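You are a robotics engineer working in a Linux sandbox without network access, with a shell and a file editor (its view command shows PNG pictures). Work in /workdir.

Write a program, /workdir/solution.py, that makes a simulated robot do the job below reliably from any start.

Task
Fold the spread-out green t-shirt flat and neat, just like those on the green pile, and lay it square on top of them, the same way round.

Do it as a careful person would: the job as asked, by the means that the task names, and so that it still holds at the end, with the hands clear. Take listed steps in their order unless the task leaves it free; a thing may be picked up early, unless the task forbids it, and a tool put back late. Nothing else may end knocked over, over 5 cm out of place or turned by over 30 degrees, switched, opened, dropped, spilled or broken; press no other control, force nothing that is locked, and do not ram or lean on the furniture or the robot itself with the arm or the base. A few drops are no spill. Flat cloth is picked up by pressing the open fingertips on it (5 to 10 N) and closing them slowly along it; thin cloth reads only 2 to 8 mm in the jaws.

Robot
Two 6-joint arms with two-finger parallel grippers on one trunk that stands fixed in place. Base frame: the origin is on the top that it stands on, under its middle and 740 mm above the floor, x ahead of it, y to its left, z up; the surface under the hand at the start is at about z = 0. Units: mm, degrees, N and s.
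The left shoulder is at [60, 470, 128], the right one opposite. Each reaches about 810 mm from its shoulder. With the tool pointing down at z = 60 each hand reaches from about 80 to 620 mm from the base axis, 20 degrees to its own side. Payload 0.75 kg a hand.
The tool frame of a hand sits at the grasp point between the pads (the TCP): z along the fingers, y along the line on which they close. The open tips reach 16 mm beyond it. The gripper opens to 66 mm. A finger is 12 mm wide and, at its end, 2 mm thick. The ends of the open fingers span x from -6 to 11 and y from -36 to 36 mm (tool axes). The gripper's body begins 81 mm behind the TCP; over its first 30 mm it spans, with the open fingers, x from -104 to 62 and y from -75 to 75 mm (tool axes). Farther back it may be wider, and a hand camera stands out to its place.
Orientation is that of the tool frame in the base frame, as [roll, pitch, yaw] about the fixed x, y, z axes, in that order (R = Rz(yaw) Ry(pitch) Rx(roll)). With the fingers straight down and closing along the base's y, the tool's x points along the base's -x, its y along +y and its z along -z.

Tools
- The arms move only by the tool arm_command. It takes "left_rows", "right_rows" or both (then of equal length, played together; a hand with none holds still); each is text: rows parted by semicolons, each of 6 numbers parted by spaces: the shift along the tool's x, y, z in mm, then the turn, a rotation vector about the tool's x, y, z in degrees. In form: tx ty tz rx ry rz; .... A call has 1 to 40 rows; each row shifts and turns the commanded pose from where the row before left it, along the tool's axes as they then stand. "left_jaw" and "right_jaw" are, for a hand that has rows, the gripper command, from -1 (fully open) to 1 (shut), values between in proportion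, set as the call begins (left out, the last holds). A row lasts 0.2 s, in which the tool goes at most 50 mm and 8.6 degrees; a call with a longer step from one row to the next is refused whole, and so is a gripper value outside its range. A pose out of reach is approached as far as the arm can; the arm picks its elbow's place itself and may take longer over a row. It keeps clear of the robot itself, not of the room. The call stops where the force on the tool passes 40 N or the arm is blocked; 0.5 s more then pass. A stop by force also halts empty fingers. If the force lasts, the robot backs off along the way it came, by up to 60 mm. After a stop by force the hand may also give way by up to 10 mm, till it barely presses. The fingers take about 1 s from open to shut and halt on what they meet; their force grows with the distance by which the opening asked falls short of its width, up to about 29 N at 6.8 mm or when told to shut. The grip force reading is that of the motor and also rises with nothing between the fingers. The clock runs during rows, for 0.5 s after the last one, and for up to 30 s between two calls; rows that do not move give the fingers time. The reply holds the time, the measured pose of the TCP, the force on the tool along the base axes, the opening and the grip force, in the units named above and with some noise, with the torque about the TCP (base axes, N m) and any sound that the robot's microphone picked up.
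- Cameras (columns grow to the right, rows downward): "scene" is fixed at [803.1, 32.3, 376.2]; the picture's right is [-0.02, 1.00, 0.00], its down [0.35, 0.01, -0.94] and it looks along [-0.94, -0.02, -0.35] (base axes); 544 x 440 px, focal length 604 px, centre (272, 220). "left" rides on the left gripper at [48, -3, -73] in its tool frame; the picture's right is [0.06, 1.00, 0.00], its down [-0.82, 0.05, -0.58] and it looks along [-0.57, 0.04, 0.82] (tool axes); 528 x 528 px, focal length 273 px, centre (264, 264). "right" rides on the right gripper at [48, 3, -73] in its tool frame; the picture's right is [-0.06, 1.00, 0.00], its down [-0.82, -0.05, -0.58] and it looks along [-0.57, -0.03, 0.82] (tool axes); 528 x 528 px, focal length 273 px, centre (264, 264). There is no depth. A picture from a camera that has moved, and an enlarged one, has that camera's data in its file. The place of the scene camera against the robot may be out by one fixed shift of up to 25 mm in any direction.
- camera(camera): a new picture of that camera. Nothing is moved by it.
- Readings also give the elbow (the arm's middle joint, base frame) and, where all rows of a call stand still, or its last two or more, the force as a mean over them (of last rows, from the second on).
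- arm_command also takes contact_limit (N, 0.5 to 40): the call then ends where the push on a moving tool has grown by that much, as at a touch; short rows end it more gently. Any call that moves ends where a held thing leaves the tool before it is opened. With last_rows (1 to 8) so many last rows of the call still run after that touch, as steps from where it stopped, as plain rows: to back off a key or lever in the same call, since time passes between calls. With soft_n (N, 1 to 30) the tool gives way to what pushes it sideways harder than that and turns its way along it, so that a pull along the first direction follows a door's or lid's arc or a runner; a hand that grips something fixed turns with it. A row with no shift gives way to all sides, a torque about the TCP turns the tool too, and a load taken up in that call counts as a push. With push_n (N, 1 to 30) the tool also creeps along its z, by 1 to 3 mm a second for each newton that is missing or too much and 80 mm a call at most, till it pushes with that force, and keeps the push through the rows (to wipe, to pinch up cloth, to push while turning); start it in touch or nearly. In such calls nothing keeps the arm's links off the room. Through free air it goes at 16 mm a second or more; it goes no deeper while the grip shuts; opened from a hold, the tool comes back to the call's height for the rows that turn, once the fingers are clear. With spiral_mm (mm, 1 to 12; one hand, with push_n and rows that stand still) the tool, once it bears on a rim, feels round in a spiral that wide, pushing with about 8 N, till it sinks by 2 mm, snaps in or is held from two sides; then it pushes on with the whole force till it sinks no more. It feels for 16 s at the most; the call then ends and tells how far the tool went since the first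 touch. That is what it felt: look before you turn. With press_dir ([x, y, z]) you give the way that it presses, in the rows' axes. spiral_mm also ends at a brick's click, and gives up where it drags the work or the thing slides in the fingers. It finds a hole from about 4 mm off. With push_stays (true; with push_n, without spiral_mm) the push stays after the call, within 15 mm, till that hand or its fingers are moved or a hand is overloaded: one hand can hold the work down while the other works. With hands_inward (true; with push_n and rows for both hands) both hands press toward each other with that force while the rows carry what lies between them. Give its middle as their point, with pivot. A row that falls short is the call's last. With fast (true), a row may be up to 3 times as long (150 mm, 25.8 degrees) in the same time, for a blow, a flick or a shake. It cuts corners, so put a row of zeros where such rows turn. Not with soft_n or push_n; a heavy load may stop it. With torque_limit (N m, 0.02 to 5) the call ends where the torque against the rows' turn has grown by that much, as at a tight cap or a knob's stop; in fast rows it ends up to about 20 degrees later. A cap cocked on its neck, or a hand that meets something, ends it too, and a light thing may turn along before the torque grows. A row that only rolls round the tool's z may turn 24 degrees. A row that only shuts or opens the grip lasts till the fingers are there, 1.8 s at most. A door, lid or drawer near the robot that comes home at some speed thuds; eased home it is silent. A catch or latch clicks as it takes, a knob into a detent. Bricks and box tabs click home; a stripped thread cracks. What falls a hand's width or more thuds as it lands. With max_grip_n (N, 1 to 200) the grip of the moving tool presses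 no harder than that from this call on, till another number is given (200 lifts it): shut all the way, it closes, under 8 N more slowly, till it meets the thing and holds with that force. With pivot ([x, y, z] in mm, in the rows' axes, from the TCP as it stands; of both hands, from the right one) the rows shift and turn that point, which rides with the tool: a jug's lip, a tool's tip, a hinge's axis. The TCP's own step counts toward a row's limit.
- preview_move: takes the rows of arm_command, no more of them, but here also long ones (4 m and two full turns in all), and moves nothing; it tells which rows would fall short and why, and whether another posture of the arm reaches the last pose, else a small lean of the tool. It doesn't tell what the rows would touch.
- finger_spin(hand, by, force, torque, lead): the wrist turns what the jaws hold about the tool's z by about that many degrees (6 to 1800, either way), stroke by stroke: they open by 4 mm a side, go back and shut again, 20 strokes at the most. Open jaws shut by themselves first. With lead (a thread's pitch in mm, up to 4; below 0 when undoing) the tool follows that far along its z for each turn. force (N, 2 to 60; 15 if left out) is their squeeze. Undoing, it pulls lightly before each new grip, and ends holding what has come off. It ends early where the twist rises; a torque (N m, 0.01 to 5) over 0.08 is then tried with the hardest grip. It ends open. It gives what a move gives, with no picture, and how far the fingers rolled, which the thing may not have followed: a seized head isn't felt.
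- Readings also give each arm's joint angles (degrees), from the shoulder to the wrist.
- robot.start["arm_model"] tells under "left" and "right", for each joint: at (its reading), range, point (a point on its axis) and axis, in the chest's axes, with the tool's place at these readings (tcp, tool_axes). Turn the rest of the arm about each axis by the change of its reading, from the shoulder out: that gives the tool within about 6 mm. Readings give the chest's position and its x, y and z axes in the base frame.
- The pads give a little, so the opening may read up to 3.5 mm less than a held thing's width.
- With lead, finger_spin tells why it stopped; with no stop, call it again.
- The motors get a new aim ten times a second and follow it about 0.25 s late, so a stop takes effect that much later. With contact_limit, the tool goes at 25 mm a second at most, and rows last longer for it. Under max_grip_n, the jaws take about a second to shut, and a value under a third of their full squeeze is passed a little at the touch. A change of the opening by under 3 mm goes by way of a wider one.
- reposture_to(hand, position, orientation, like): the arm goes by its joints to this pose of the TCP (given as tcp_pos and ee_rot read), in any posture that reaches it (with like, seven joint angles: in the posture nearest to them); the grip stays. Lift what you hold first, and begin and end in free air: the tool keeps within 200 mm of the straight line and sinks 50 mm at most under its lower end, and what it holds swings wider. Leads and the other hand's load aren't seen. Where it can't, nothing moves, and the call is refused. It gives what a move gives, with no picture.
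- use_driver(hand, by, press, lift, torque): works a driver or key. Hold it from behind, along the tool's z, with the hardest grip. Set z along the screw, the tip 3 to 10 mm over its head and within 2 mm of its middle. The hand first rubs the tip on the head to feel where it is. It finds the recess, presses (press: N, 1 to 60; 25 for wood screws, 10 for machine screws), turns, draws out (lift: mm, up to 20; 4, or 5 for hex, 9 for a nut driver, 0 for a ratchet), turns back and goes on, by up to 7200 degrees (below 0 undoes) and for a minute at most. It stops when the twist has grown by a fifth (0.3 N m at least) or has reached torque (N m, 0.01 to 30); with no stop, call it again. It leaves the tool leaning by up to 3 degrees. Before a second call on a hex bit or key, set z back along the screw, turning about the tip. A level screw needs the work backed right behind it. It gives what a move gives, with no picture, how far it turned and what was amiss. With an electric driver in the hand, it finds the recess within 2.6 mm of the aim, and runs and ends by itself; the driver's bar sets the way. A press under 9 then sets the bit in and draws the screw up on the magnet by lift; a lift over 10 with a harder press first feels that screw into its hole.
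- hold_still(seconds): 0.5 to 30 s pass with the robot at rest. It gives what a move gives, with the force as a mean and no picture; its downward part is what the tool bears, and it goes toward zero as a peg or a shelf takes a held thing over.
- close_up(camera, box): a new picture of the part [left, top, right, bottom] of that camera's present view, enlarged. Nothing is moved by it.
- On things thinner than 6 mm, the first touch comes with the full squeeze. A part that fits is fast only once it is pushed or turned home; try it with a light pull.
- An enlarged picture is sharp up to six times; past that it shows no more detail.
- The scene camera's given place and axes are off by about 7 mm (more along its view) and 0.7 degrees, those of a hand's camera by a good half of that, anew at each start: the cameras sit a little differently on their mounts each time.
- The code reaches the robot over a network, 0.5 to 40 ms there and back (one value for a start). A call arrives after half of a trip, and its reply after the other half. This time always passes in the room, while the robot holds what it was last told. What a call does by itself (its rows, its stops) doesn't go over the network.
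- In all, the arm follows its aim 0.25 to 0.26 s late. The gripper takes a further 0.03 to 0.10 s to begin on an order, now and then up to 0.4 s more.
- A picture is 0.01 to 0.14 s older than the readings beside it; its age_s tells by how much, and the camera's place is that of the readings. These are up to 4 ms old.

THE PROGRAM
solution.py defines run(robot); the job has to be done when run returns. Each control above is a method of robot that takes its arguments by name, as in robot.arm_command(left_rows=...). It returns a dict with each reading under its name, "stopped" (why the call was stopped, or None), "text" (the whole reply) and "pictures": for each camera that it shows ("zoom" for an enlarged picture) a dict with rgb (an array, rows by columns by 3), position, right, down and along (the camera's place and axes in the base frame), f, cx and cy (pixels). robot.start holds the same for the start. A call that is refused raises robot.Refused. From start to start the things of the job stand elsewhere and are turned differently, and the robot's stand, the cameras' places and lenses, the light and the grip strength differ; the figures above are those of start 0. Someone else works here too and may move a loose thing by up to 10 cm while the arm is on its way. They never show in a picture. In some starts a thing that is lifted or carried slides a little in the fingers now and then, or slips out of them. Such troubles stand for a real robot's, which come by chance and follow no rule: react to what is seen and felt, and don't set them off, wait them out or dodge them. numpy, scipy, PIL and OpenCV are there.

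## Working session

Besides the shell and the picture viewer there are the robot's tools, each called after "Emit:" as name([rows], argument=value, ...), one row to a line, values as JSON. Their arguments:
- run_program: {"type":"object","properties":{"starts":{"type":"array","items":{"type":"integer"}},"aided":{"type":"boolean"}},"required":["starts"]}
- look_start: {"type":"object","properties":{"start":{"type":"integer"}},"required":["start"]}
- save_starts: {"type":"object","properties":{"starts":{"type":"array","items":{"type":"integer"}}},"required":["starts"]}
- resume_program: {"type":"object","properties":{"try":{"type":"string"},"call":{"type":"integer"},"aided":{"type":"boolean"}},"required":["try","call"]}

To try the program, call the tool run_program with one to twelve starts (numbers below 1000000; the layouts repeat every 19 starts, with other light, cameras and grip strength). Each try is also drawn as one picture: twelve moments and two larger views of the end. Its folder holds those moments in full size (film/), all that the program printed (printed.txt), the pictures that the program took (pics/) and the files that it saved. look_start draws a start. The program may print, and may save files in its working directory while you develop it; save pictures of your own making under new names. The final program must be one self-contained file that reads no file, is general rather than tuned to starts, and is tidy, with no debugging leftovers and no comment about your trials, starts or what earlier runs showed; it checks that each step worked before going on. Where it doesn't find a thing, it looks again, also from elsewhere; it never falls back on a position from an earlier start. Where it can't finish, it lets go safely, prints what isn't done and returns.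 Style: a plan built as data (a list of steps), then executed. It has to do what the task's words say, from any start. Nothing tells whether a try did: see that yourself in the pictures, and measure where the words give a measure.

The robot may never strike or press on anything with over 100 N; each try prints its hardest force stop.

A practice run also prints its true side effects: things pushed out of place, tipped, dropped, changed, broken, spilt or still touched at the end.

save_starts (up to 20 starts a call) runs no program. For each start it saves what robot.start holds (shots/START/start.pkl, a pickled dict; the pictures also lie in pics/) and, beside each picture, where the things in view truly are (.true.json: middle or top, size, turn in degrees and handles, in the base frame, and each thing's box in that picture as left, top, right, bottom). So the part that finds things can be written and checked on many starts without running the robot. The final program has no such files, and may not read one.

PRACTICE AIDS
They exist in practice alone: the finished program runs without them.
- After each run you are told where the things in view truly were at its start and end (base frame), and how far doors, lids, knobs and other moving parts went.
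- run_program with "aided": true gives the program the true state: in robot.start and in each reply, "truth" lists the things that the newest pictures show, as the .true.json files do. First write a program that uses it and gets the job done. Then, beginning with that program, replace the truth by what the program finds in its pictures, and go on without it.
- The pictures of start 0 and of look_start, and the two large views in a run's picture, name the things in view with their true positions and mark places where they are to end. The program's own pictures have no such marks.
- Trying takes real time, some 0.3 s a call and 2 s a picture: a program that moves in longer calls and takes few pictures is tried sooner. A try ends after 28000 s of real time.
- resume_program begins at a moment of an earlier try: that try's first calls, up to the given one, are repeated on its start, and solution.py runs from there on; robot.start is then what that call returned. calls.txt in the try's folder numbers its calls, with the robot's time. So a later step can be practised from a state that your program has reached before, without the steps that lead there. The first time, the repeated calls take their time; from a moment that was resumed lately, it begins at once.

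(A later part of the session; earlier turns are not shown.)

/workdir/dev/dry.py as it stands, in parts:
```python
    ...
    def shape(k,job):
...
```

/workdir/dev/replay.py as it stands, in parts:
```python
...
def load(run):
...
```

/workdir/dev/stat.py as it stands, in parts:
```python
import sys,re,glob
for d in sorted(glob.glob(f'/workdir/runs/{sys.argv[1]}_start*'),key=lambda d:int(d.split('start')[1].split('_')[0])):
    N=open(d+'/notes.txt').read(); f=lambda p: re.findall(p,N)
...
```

View /workdir/runs/042_start301/film.png

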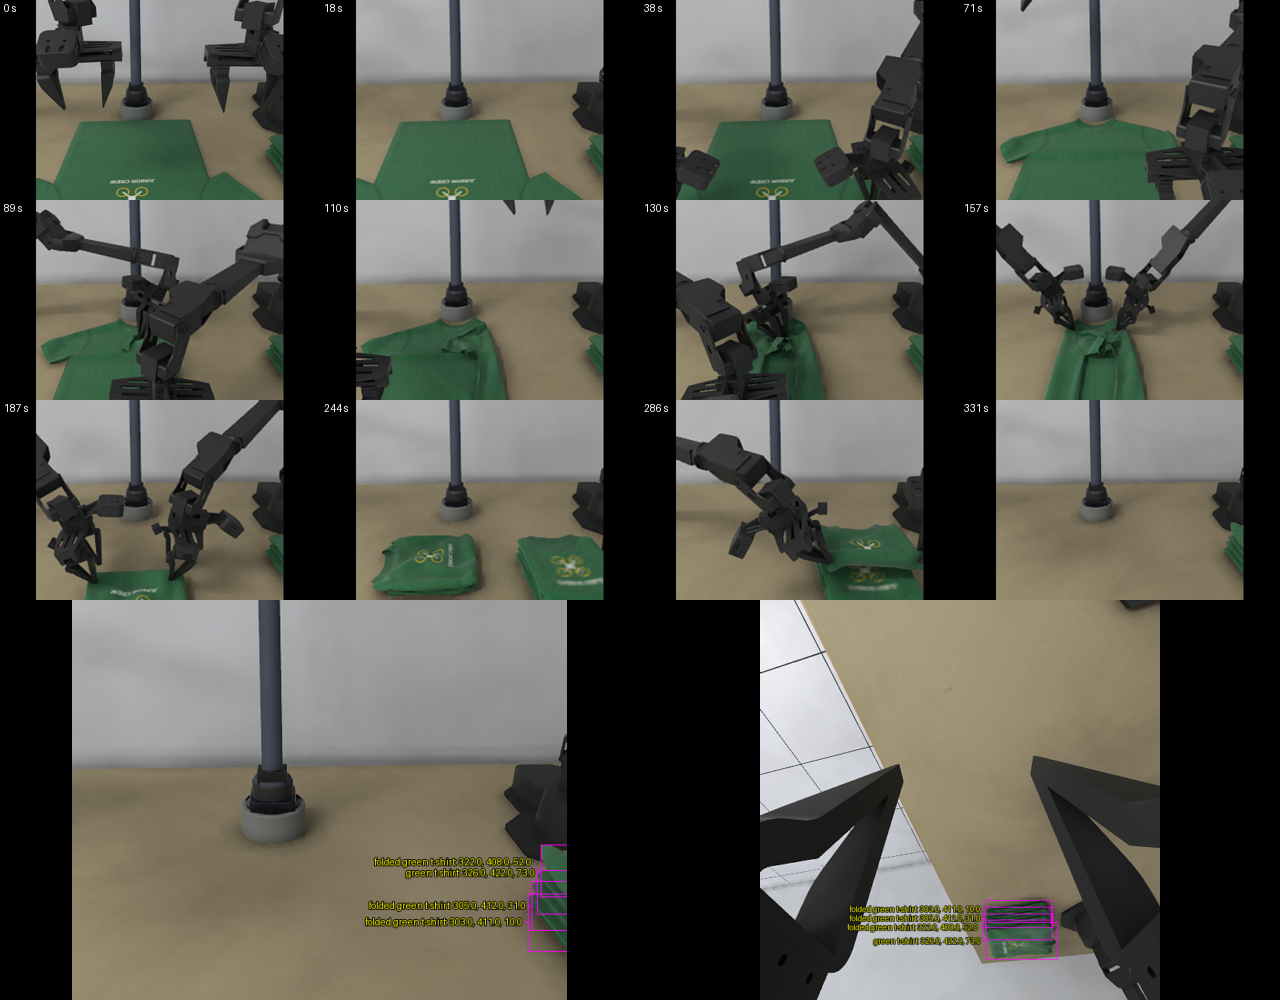

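```bash
cd /workdir && cat runs/042_start301/printed.txt && cat runs/042_start301/pics/226_left.json && ls runs/042_start301/pics | tr '\n' ' ' && cat dev/ends.py
```

```text
The shirt lies folded on the pile.
{"position": [322.4, 503.4, 463.3], "right": [0.997, 0.0616, 0.0475], "down": [0.063, -0.9976, -0.0273], "along": [0.0457, 0.0302, -0.9985], "f": 272.8, "cx": 264.0, "cy": 264.0, "age_s": 0.025}000_left.json 000_left.png 000_right.json 000_right.png 000_scene.json 000_scene.png 002_left.json 002_left.png 003_right.json 003_right.png 006_left.json 006_left.png 007_right.json 007_right.png 009_left.json 009_left.png 010_right.json 010_right.png 013_left.json 013_left.png 014_right.json 014_right.png 016_left.json 016_left.png 017_right.json 017_right.png 020_left.json 020_left.png 021_right.json 021_right.png 024_left.json 024_left.png 026_left.json 026_left.png 029_left.json 029_left.png 031_left.json 031_left.png 032_right.json 032_right.png 051_left.json 051_left.png 052_right.json 052_right.png 054_left.json 054_left.png 055_right.json 055_right.png 059_left.json 059_left.png 060_right.json 060_right.png 078_left.json 078_left.png 079_right.json 079_right.png 081_left.json 081_left.png 082_right.json 082_right.png 086_right.json 086_right.png 087_left.json 087_left.png 104_left.json 104_left.png 105_right.json 105_right.png 107_left.json 107_left.png 108_right.json 108_right.png 113_left.json 113_left.png 114_right.json 114_right.png 129_left.json 129_left.png 130_right.json 130_right.png 133_left.json 133_left.png 134_right.json 134_right.png 137_left.json 137_left.png 138_right.json 138_right.png 156_left.json 156_left.png 157_right.json 157_right.png 159_left.json 159_left.png 160_right.json 160_right.png 162_left.json 162_left.png 164_left.json 164_left.png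 167_left.json 167_left.png 178_left.json 178_left.png 180_left.json 180_left.png 183_left.json 183_left.png 186_left.json 186_left.png 187_right.json 187_right.png 206_left.json 206_left.png 208_left.json 208_left.png 211_left.json 211_left.png 222_left.json 222_left.png 224_left.json 224_left.png 226_left.json 226_left.png """ends.py RUN... : for each try the bundle, the turned bundle, the shirt on the pile from above (pile's true outline in red) and from the side."""
import sys; sys.path.insert(0,'/workdir/dev')
from ortho import *
import re,glob
os.path.exists('/workdir/pics/t.png') and os.remove('/workdir/pics/t.png')
S=205; rows=[]
runs=[os.path.basename(d) for a in sys.argv[1:] for d in sorted(glob.glob(f'/workdir/runs/{a}*' if '_' not in a else f'/workdir/runs/{a}'),key=lambda d:int(d.split('start')[1].split('_')[0]))]
def fit(im): return cv2.resize(np.ascontiguousarray(im),(S,S),interpolation=cv2.INTER_AREA)
for run in runs:
    H,V,L=cached(run); notes=open(f'/workdir/runs/{run}/notes.txt').read(); ims=[]
    def upto(name):
        m=re.findall(r'\[(\d+)\][^\n]*LOOK '+name+' ',notes)
        return [v for v in V if v.n<=int(m[-1])] if m else None
    for name,z,box in (('bundle',18,(40,340,-150,150)),('turned',22,(105,405,-215,85))):
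        vs=upto(name); im=np.zeros((S,S,3),np.uint8)
        if vs:
            if name=='bundle':
                m=re.findall(r'LOOK bundle.*?mid \[(\S+), (\S+),',notes)
                if m: y=float(m[-1][1]); x=float(m[-1][0]); box=(x-150,x+150,y-150,y+150)
            im=fit(merged(vs[-4:],z,box,1.2))
        ims.append(label(im,run[4:]+' '+name))
    vs=upto('laid'); im=np.zeros((S,S,3),np.uint8)
    if vs:
        m=re.findall(r'LOOK laid ONPILE top \S+ pile \[(\S+) (\S+)\] (\S+)',notes); c=[float(x) for x in m[-1]] if m else None
        if c is None: c=[float(x) for x in re.findall(r'pile \[\s*(\S+)\s+(\S+)\s*\] (\S+)',notes[:notes.rindex('LOOK laid')])[-2]]
        box=(c[0]-150,c[0]+150,c[1]-150,c[1]+150); a,b=(ortho(v,82,box,1.0) for v in vs[-2:])
        if vs[-2].camera()[0][1]<vs[-1].camera()[0][1]: a,b=b,a
        im=np.hstack([a[:,:150],b[:,150:]]); im=np.uint8(np.clip(im*(np.array([55,125,75])/np.median(vs[-1].rgb[vs[-1].cloth],0)),0,255))
        P=Frame(c[:2],c[2]).world(np.array([[1,1],[1,-1],[-1,-1],[-1,1]])*[114.5,94.5]); cv2.polylines(im,[np.int32(np.c_[box[3]-P[:,1],box[1]-P[:,0]])],True,(255,0,0),1); im=fit(im)
    ims.append(im); f=f'/workdir/runs/{run}/s_laid.png'
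    ims.append(fit(np.uint8(255*(cv2.imread(f)[::-1,::-1,::-1]/255.)**0.75)) if os.path.exists(f) else np.zeros((S,S,3),np.uint8))
    rows.append(np.hstack(ims))
sheet(rows,2 if len(rows)>1 else 1,'/workdir/pics/t.png'); print('ok')
```

```bash
cd /workdir && cat > dev/final_ends.py <<'EOF'
import sys,glob,json,os,cv2,numpy as np
pat=sys.argv[1]; sel=sys.argv[2:] 
runs=sorted(glob.glob(f'/workdir/runs/{pat}_start*'))
if sel: runs=[r for r in runs if r.split('start')[1] in sel]
rows=[]
for r in runs:
    ps=sorted(glob.glob(r+'/pics/*.png'))[-3:]
    ims=[]
    for p in ps:
        im=cv2.imread(p); hsv=cv2.cvtColor(im,cv2.COLOR_BGR2HSV)
        m=((hsv[...,0]>45)&(hsv[...,0]<90)&(hsv[...,1]>60)&(hsv[...,2]>25)).astype(np.uint8)
        m=cv2.morphologyEx(m,cv2.MORPH_OPEN,np.ones((5,5),np.uint8))
        n,l,st,c=cv2.connectedComponentsWithStats(m); k=1+np.argmax(st[1:,4]); x,y,w,h=st[k,:4]
        s=int(max(w,h)*0.6)+8; cx,cy=x+w//2,y+h//2
        pad=cv2.copyMakeBorder(im,300,300,300,300,cv2.BORDER_CONSTANT)
        cr=pad[cy+300-s:cy+300+s,cx+300-s:cx+300+s]
        cr=cv2.resize(cr,(300,300),interpolation=cv2.INTER_CUBIC)
        g=np.median(im[l==k][:,1]); cr=np.uint8(np.clip(cr*(125/g)**0.8,0,255))
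        ims.append(cr)
    row=np.hstack(ims); cv2.putText(row,r.split('start')[1],(4,18),0,0.6,(0,0,255),2); rows.append(row)
if len(rows)%2: rows.append(np.zeros_like(rows[0]))
out=np.vstack([np.hstack(rows[i:i+2]) for i in range(0,len(rows),2)])
cv2.imwrite('/workdir/pics/t.png',out); print(out.shape)
EOF
python3 dev/final_ends.py 042 301 302 303 304 305 306 && cp pics/t.png pics/e1.png && python3 dev/final_ends.py 042 307 308 309 310 311 312 && cp pics/t.png pics/e2.png
```

```text
(900, 1800, 3)
(900, 1800, 3)
```

View /workdir/pics/e1.png

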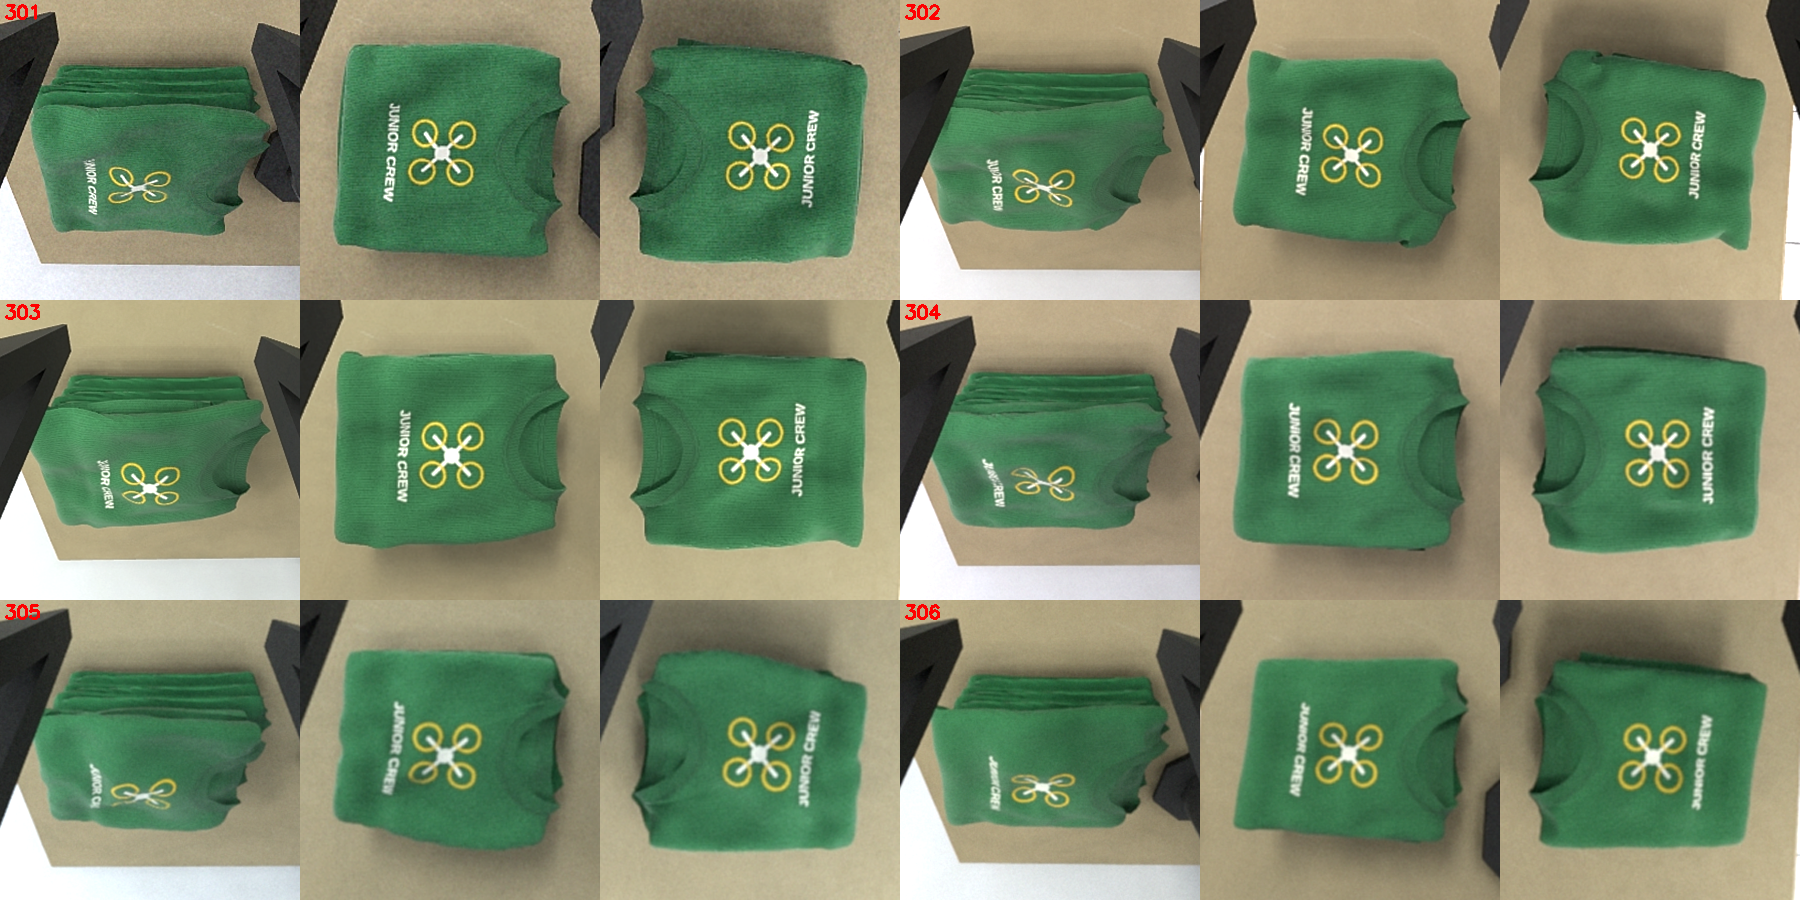

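View /workdir/pics/e2.png

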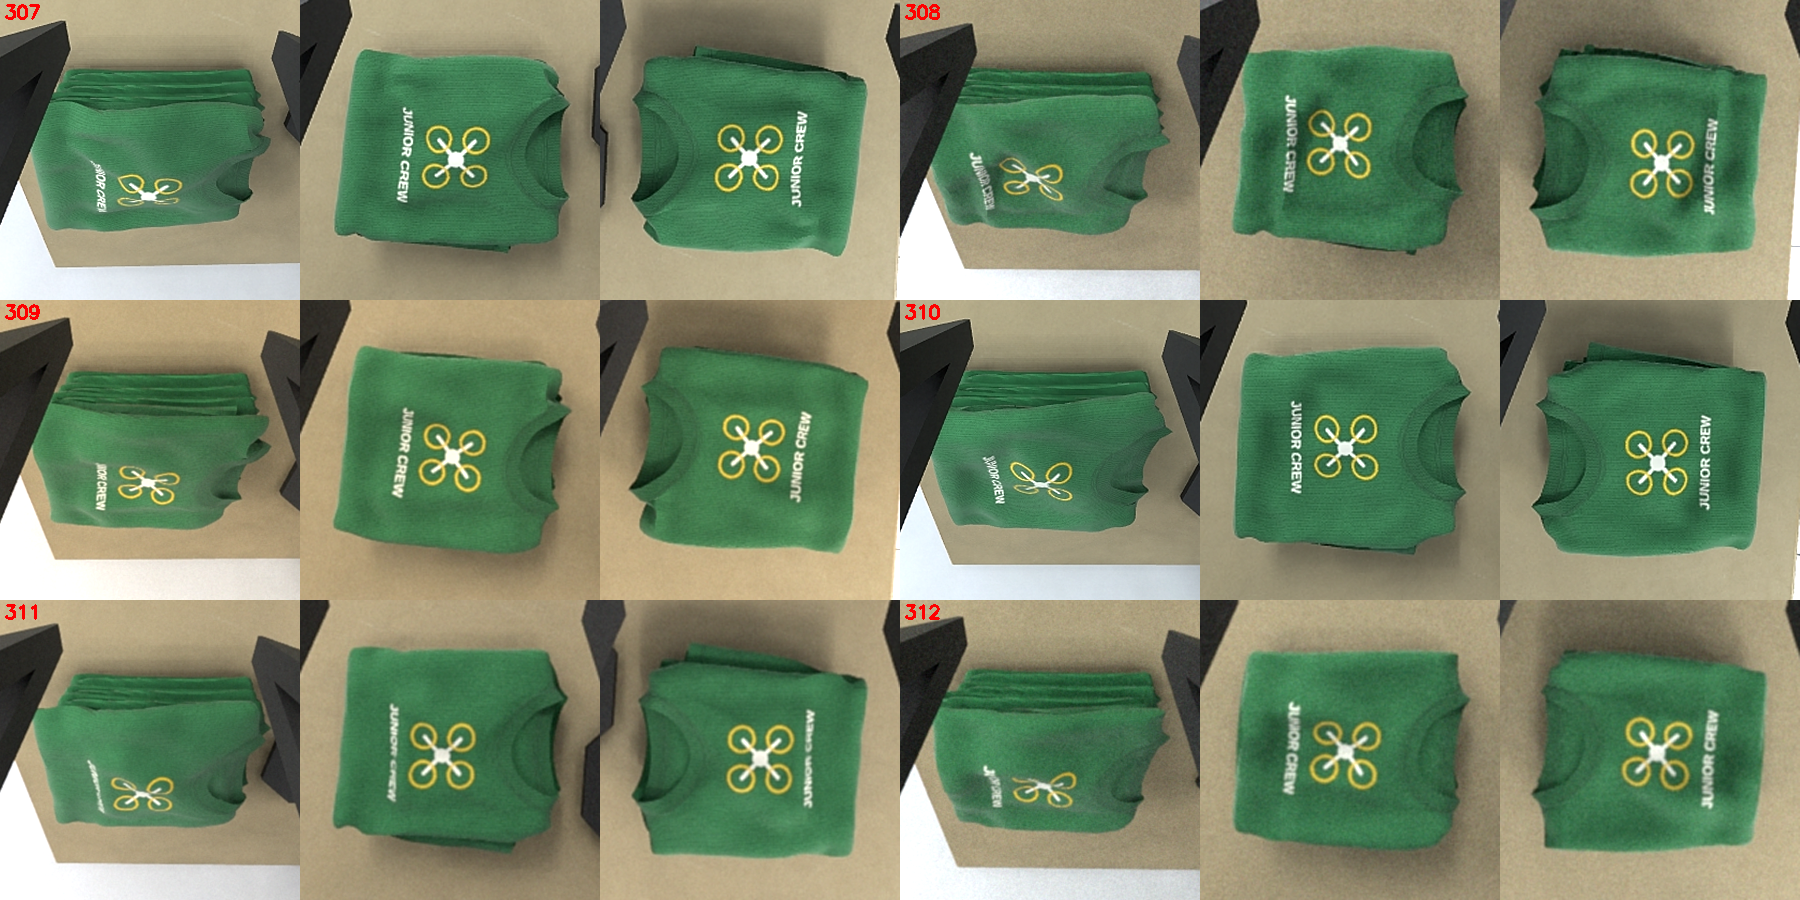

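```bash
cd /workdir && python3 - <<'EOF'
import glob,json,os
for r in ('runs/042_start301','runs/042_start305'):
    for p in sorted(glob.glob(r+'/pics/*.json'))[-16:]:
        j=json.load(open(p)); print(os.path.basename(p),j['position'],j['along'],j['right'])
    print()
EOF
grep -n "class \|^def " solution.py
```

```text
159_left.json [216.5, 161.9, 443.0] [-0.0022, -0.0743, -0.9972] [0.1234, -0.9896, 0.0734]
160_right.json [217.6, -169.3, 439.6] [-0.0055, 0.0665, -0.9978] [-0.1655, -0.9841, -0.0646]
162_left.json [328.5, 144.7, 271.2] [0.0013, 0.5997, -0.8003] [-0.9984, -0.0453, -0.0355]
164_left.json [335.6, 308.3, 449.9] [-0.0647, 0.0528, -0.9965] [-0.9957, -0.0688, 0.0611]
167_left.json [324.3, 499.2, 462.4] [0.0503, 0.0344, -0.9982] [0.9966, 0.0639, 0.0524]
178_left.json [326.5, 449.7, 265.3] [0.0221, -0.5384, -0.8424] [0.9982, 0.058, -0.011]
180_left.json [318.6, 284.7, 382.2] [0.0664, 0.0259, -0.9975] [0.9968, 0.0431, 0.0675]
183_left.json [327.5, 89.1, 450.8] [-0.0243, 0.0539, -0.9982] [-0.9979, -0.0608, 0.021]
186_left.json [110.5, 28.0, 138.4] [0.858, 0.0255, -0.513] [-0.0401, 0.999, -0.0175]
187_right.json [299.1, 18.8, 159.5] [0.4899, 0.0653, -0.8693] [0.0817, 0.9894, 0.1203]
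206_left.json [327.2, 443.9, 271.3] [0.0302, -0.5393, -0.8416] [0.9985, 0.0551, 0.0005]
208_left.json [325.1, 277.1, 359.9] [0.0651, 0.0258, -0.9976] [0.9968, 0.0451, 0.0662]
211_left.json [328.5, 82.3, 446.8] [-0.0276, 0.0542, -0.9982] [-0.9978, -0.0614, 0.0242]
222_left.json [330.6, 147.8, 257.5] [-0.0258, 0.625, -0.7802] [-0.9983, -0.0563, -0.0121]
224_left.json [335.0, 309.8, 449.7] [-0.059, 0.0492, -0.9971] [-0.9961, -0.0684, 0.0555]
226_left.json [322.4, 503.4, 463.3] [0.0457, 0.0302, -0.9985] [0.997, 0.0616, 0.0475]

188_right.json [296.3, 24.3, 166.1] [0.4754, 0.1809, -0.8609] [0.0248, 0.9755, 0.2187]
201_left.json [385.8, 446.9, 268.3] [0.0005, -0.5912, -0.8065] [1.0, 0.0037, -0.002]
203_left.json [381.6, 283.6, 357.2] [-0.0161, -0.0291, -0.9994] [0.9997, -0.016, -0.0157]
205_left.json [377.6, 89.7, 462.9] [-0.0083, -0.004, -0.9999] [-0.9999, 0.0104, 0.0083]
208_left.json [397.7, 160.0, 433.9] [-0.0567, -0.0553, -0.9968] [0.0664, -0.9964, 0.0515]
209_right.json [395.9, -162.6, 443.2] [-0.0378, 0.105, -0.9938] [-0.0502, -0.9934, -0.103]
211_left.json [222.6, 160.1, 437.8] [-0.059, -0.054, -0.9968] [0.0562, -0.9971, 0.0507]
212_right.json [222.6, -158.4, 441.3] [-0.0558, 0.1009, -0.9933] [-0.037, -0.9944, -0.099]
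216_left.json [107.6, -3.2, 136.7] [0.8256, 0.0627, -0.5608] [-0.0723, 0.9974, 0.0051]
217_right.json [290.6, 10.1, 171.3] [0.4208, 0.1227, -0.8989] [-0.0552, 0.9924, 0.1095]
236_left.json [384.4, 445.0, 266.5] [-0.0102, -0.5928, -0.8053] [0.9999, -0.002, -0.0113]
238_left.json [378.5, 282.2, 356.8] [-0.0175, -0.0244, -0.9995] [0.9997, -0.0175, -0.017]
240_left.json [378.2, 90.3, 459.5] [-0.0102, -0.0066, -0.9999] [-0.9998, 0.0174, 0.0101]
251_left.json [379.1, 193.2, 263.0] [-0.0185, 0.5761, -0.8172] [-0.9997, 0.0031, 0.0248]
253_left.json [387.8, 363.0, 457.9] [-0.0191, -0.0118, -0.9997] [-0.9998, -0.0068, 0.0191]
256_left.json [385.9, 554.4, 455.7] [-0.0083, -0.0282, -0.9995] [0.9999, -0.012, -0.008]

30:class Trouble(Exception):
36:def turn(vector):
41:def turn_of(matrix):
45:def unit(vector):
49:def heading(vector):
53:def direction(angle):
57:def at(point, z):
61:def tool(yaw, lean=(0.0, 0.0)):
66:def aside(hand):
70:def blend(a, b, share):
74:def edge_distance(points, polygon):
87:class Arm:
148:class Hands:
281:def orders(goals):
287:def jaws(hands, opening):
296:class View:
364:class TopView:
405:class Frame:
425:def whole(half):
429:def find_tee(views, halves):
446:def calibrate(arms, views):
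479:def fit_outline(points, polygon, frame, turning=True):
493:def middle_of(points):
497:def extreme(points, way):
501:def edge_at(points, through, way):
510:def middle_line(points, stations):
515:def slant_of(points):
533:def look_pose(hand, place, yaw, lean):
538:def look_from(hands, stations):
546:def look_down_on(hands, place):
563:def find_print(views, near):
583:class Pile:
623:def lean_of(frame):
627:def reaching(hands, hand, place, yaw, lean=(0.0, 0.0), level=False):
642:def move(hands, *stages, **options):
647:def grip_pose(hands, hand, grip, height):
652:def sighted(view, grip, outline):
664:def hover(hands, grips):
677:def press_and_shut(hands, hand, grip):
697:def pinch(job, grips):
710:def check_held(hands, holding, thickness=EMPTY):
716:def carry(hands, *stages, **options):
722:def steer(hands, *stages, **options):
732:def shifted(hands, hand, shift, lean_kept=1.0):
740:def let_go(hands, opening, away, lean_kept=1.0):
748:def back_out(hands):
759:def fold_over(hands, grips, lays, arc, low, away):
779:class Tow:
832:class Job:
894:def survey(job):
912:def face_down_frame(job):
917:def turn_over(job):
941:def check_face_down(job):
955:def fold_side(job, hand):
977:def check_side(job, hand):
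986:def collar_frame(job):
992:def fold_top(job):
1007:def check_folded(job, frame, level):
1015:def check_top(job):
1019:def turn_sideways(job):
1030:def check_sideways(job):
1034:def slide_pile(job, goal):
1057:def is_within_reach(pile):
1061:def draw_pile_in(job):
1069:def check_pile_in(job):
1075:def lay_on_pile(job):
1096:def check_on_pile(job):
1107:def put_pile_back(job):
1112:def check_pile_back(job):
1118:def clear_hands(job):
1139:def perform(job, step, troubles):
1155:def give_up(job, troubles):
1165:def run(robot):
```

```bash
cd /workdir && cat > dev/final_measure.py <<'EOF'
"""Outline of the laid shirt against the bare pile, both seen from the same two look-down poses (pile drawn in)."""
import sys,glob,json,os,cv2,numpy as np
def load(p):
    j=json.load(open(p)); j['im']=cv2.imread(p[:-5]+'.png'); j['name']=os.path.basename(p)
    for k in ('position','right','down','along'): j[k]=np.array(j[k])
    return j
def ortho(v,z,c,R=170):
    xs,ys=np.meshgrid(c[0]+R-np.arange(2*R),c[1]+R-np.arange(2*R),indexing='ij')
    d=np.stack([xs,ys,np.full(xs.shape,z)],-1)-v['position']; w=d@v['along']
    return cv2.remap(v['im'],np.float32(v['cx']+v['f']*(d@v['right'])/w),np.float32(v['cy']+v['f']*(d@v['down'])/w),cv2.INTER_LINEAR)
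def masks(im):
    hsv=cv2.cvtColor(cv2.GaussianBlur(im,(3,3),0),cv2.COLOR_BGR2HSV)
    g=((hsv[...,0]>42)&(hsv[...,0]<95)&(hsv[...,1]>55)&(hsv[...,2]>20)).astype(np.uint8)
    g=cv2.morphologyEx(g,cv2.MORPH_OPEN,np.ones((3,3),np.uint8))
    cs,_=cv2.findContours(g,cv2.RETR_EXTERNAL,cv2.CHAIN_APPROX_NONE); c=max(cs,key=cv2.contourArea)
    m=np.zeros_like(g); cv2.drawContours(m,[c],-1,1,-1)
    inner=cv2.erode(m,np.ones((25,25),np.uint8))>0
    yel=inner&(hsv[...,0]>15)&(hsv[...,0]<38)&(hsv[...,1]>90)&(hsv[...,2]>110)
    p=np.argwhere(yel); ctr=(np.percentile(p,2,0)+np.percentile(p,98,0))/2
    return m,ctr,np.sqrt(((p-ctr)**2).sum(1).mean())
def pair(a,b,z,c,shifts=None):
    ims=[ortho(v,z,c) for v in (a,b)]; ms=[masks(i) for i in ims]
    if shifts is None:
        mid=(ms[0][1]+ms[1][1])/2; shifts=[mid-m[1] for m in ms]
    ims=[cv2.warpAffine(i,np.float32([[1,0,s[1]],[0,1,s[0]]]),i.shape[:2],borderMode=cv2.BORDER_REPLICATE) for i,s in zip(ims,shifts)]
    ms=[masks(i) for i in ims]; k=int((ms[0][1][1]+ms[1][1][1])/2)
    o,n=(0,1) if a['position'][1]>b['position'][1] else (1,0)
    return np.hstack([ims[n][:,:k],ims[o][:,k:]]),np.hstack([ms[n][0][:,:k],ms[o][0][:,k:]]),shifts,(ms[0][2]+ms[1][2])/2,ms[0][1]-ms[1][1]
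def edges(m,ang,ctr):
    r=cv2.warpAffine(m,cv2.getRotationMatrix2D(ctr,ang,1),m.shape,flags=cv2.INTER_NEAREST)>0
    rows=np.where(r.sum(1)>0.5*r.sum(1).max())[0]; cols=np.where(r.sum(0)>0.5*r.sum(0).max())[0]
    ar=np.where(r.sum(1)>3)[0]; ac=np.where(r.sum(0)>3)[0]
    return np.array([rows[0],rows[-1],cols[0],cols[-1]]),np.array([ar[0],ar[-1],ac[0],ac[-1]])
def tilt(m):
    best=min((np.prod(np.diff(edges(m,a,(170,170))[0].reshape(2,2)))-0 if 0 else -score(m,a),a) for a in np.arange(-12,12.1,0.5)); return best[1]
def score(m,a):
    r=cv2.warpAffine(np.float32(m),cv2.getRotationMatrix2D((170,170),a,1),m.shape)
    return (np.diff(r.sum(0))**2).sum()+(np.diff(r.sum(1)[:200])**2).sum()
tiles=[]
print('start | pile LxW | shirt LxW | top z | turn | edge offsets out(+) rear, collar, left, right | farthest point beyond pile edge | beyond own edge')
for r in sorted(glob.glob(f'/workdir/runs/{sys.argv[1]}_start*')):
    V=[load(p) for p in sorted(glob.glob(r+'/pics/*_left.json'))]
    trios=[V[i:i+3] for i in range(len(V)-2) if V[i]['along'][1]<-0.4 and V[i+1]['along'][2]<-0.97 and V[i+2]['along'][2]<-0.97 and V[i]['position'][1]>300]
    before,after=trios[-2],trios[-1]
    c=(before[1]['position'][:2]+before[2]['position'][:2])/2
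    pi,pm,sh,size,_=pair(before[1],before[2],61,c)
    zs=np.arange(66,110,2.); fit=[abs(pair(after[1],after[2],z,c,sh)[4][1]) for z in zs]; ztop=zs[int(np.argmin(fit))]
    si,sm,_,size2,_=pair(after[1],after[2],min(ztop,95)-6,c,sh)
    a=tilt(pm); b=tilt(sm); pe,px=edges(pm,a,(170,170)); se,sx=edges(sm,a,(170,170)); oe,ox=edges(sm,b,(170,170)); sg=np.array([-1,1,-1,1])
    print(r[-3:],'|',pe[1]-pe[0],pe[3]-pe[2],'|',oe[1]-oe[0],oe[3]-oe[2],'|',ztop,'|',b-a,'|',(se-pe)*sg,'|',(sx-px)*sg,'|',(ox-oe)*sg, 'pile own',(px-pe)*sg)
    cs,_=cv2.findContours(pm,cv2.RETR_EXTERNAL,cv2.CHAIN_APPROX_NONE); si=np.ascontiguousarray(np.uint8(np.clip(si*(125/np.median(si[sm>0][:,1]))**0.8,0,255))); cv2.drawContours(si,cs,-1,(0,0,255),1)
    cv2.putText(si,r[-3:],(4,18),0,0.6,(0,0,255),2); tiles.append(si)
while len(tiles)%4: tiles.append(np.zeros_like(tiles[0]))
cv2.imwrite('/workdir/pics/t.png',np.vstack([np.hstack(tiles[i:i+4]) for i in range(0,len(tiles),4)]))
EOF
python3 dev/final_measure.py 042
```

```text
start | pile LxW | shirt LxW | top z | turn | edge offsets out(+) rear, collar, left, right | farthest point beyond pile edge | beyond own edge
301 | 203 176 | 196 194 | 96.0 | 3.5 | [ 0 -7 16 -1] | [ 6 -6 19  1] | [6 9 1 2] pile own [ 5 10  2  2]
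302 | 202 171 | 214 181 | 92.0 | 0.0 | [17 -5  3  7] | [20 -7  7  6] | [4 9 6 5] pile own [ 1 11  2  6]
303 | 205 176 | 215 184 | 94.0 | 0.0 | [12 -2  3  5] | [12 -3  6  9] | [5 9 5 5] pile own [ 5 10  2  1]
304 | 204 175 | 208 186 | 92.0 | 0.0 | [ 14 -10   4   7] | [ 14 -10   2  11] | [ 3 11  0 11] pile own [ 3 11  2  7]
305 | 205 175 | 201 175 | 104.0 | -5.5 | [ 13 -16   5  -3] | [ 14 -14  13  -2] | [10 12 16  2] pile own [ 3 10  2  4]
306 | 207 178 | 209 175 | 96.0 | 2.5 | [ 13 -12  -1  -2] | [ 21 -10   2  -4] | [ 5 14  2  9] pile own [ 2 10  2  7]
307 | 206 177 | 209 181 | 100.0 | 5.5 | [12 -7  2  0] | [16 -6  9 -1] | [ 3 14  1  8] pile own [3 9 2 4]
308 | 207 175 | 207 187 | 92.0 | 7.5 | [ 10 -12   0  12] | [ 16 -12   6  14] | [ 7 12  6 13] pile own [ 6 11  9  2]
309 | 204 175 | 207 188 | 94.0 | 6.5 | [10 -8 11  0] | [19 -6 16  1] | [ 3 11  1  6] pile own [ 5 11  4  2]
310 | 202 174 | 203 188 | 100.0 | 5.0 | [10 -8  3  8] | [11 -6 12  8] | [ 4 12  2  8] pile own [ 4 10  1  3]
311 | 205 176 | 204 184 | 102.0 | 2.0 | [  9 -10   3   2] | [13 -9 11  0] | [ 2 12  6  4] pile own [1 9 2 5]
312 | 205 176 | 200 181 | 102.0 | 8.0 | [  6 -12   2   3] | [  9 -15   2   4] | [ 4 10  1 14] pile own [ 7 13  8  2]
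```

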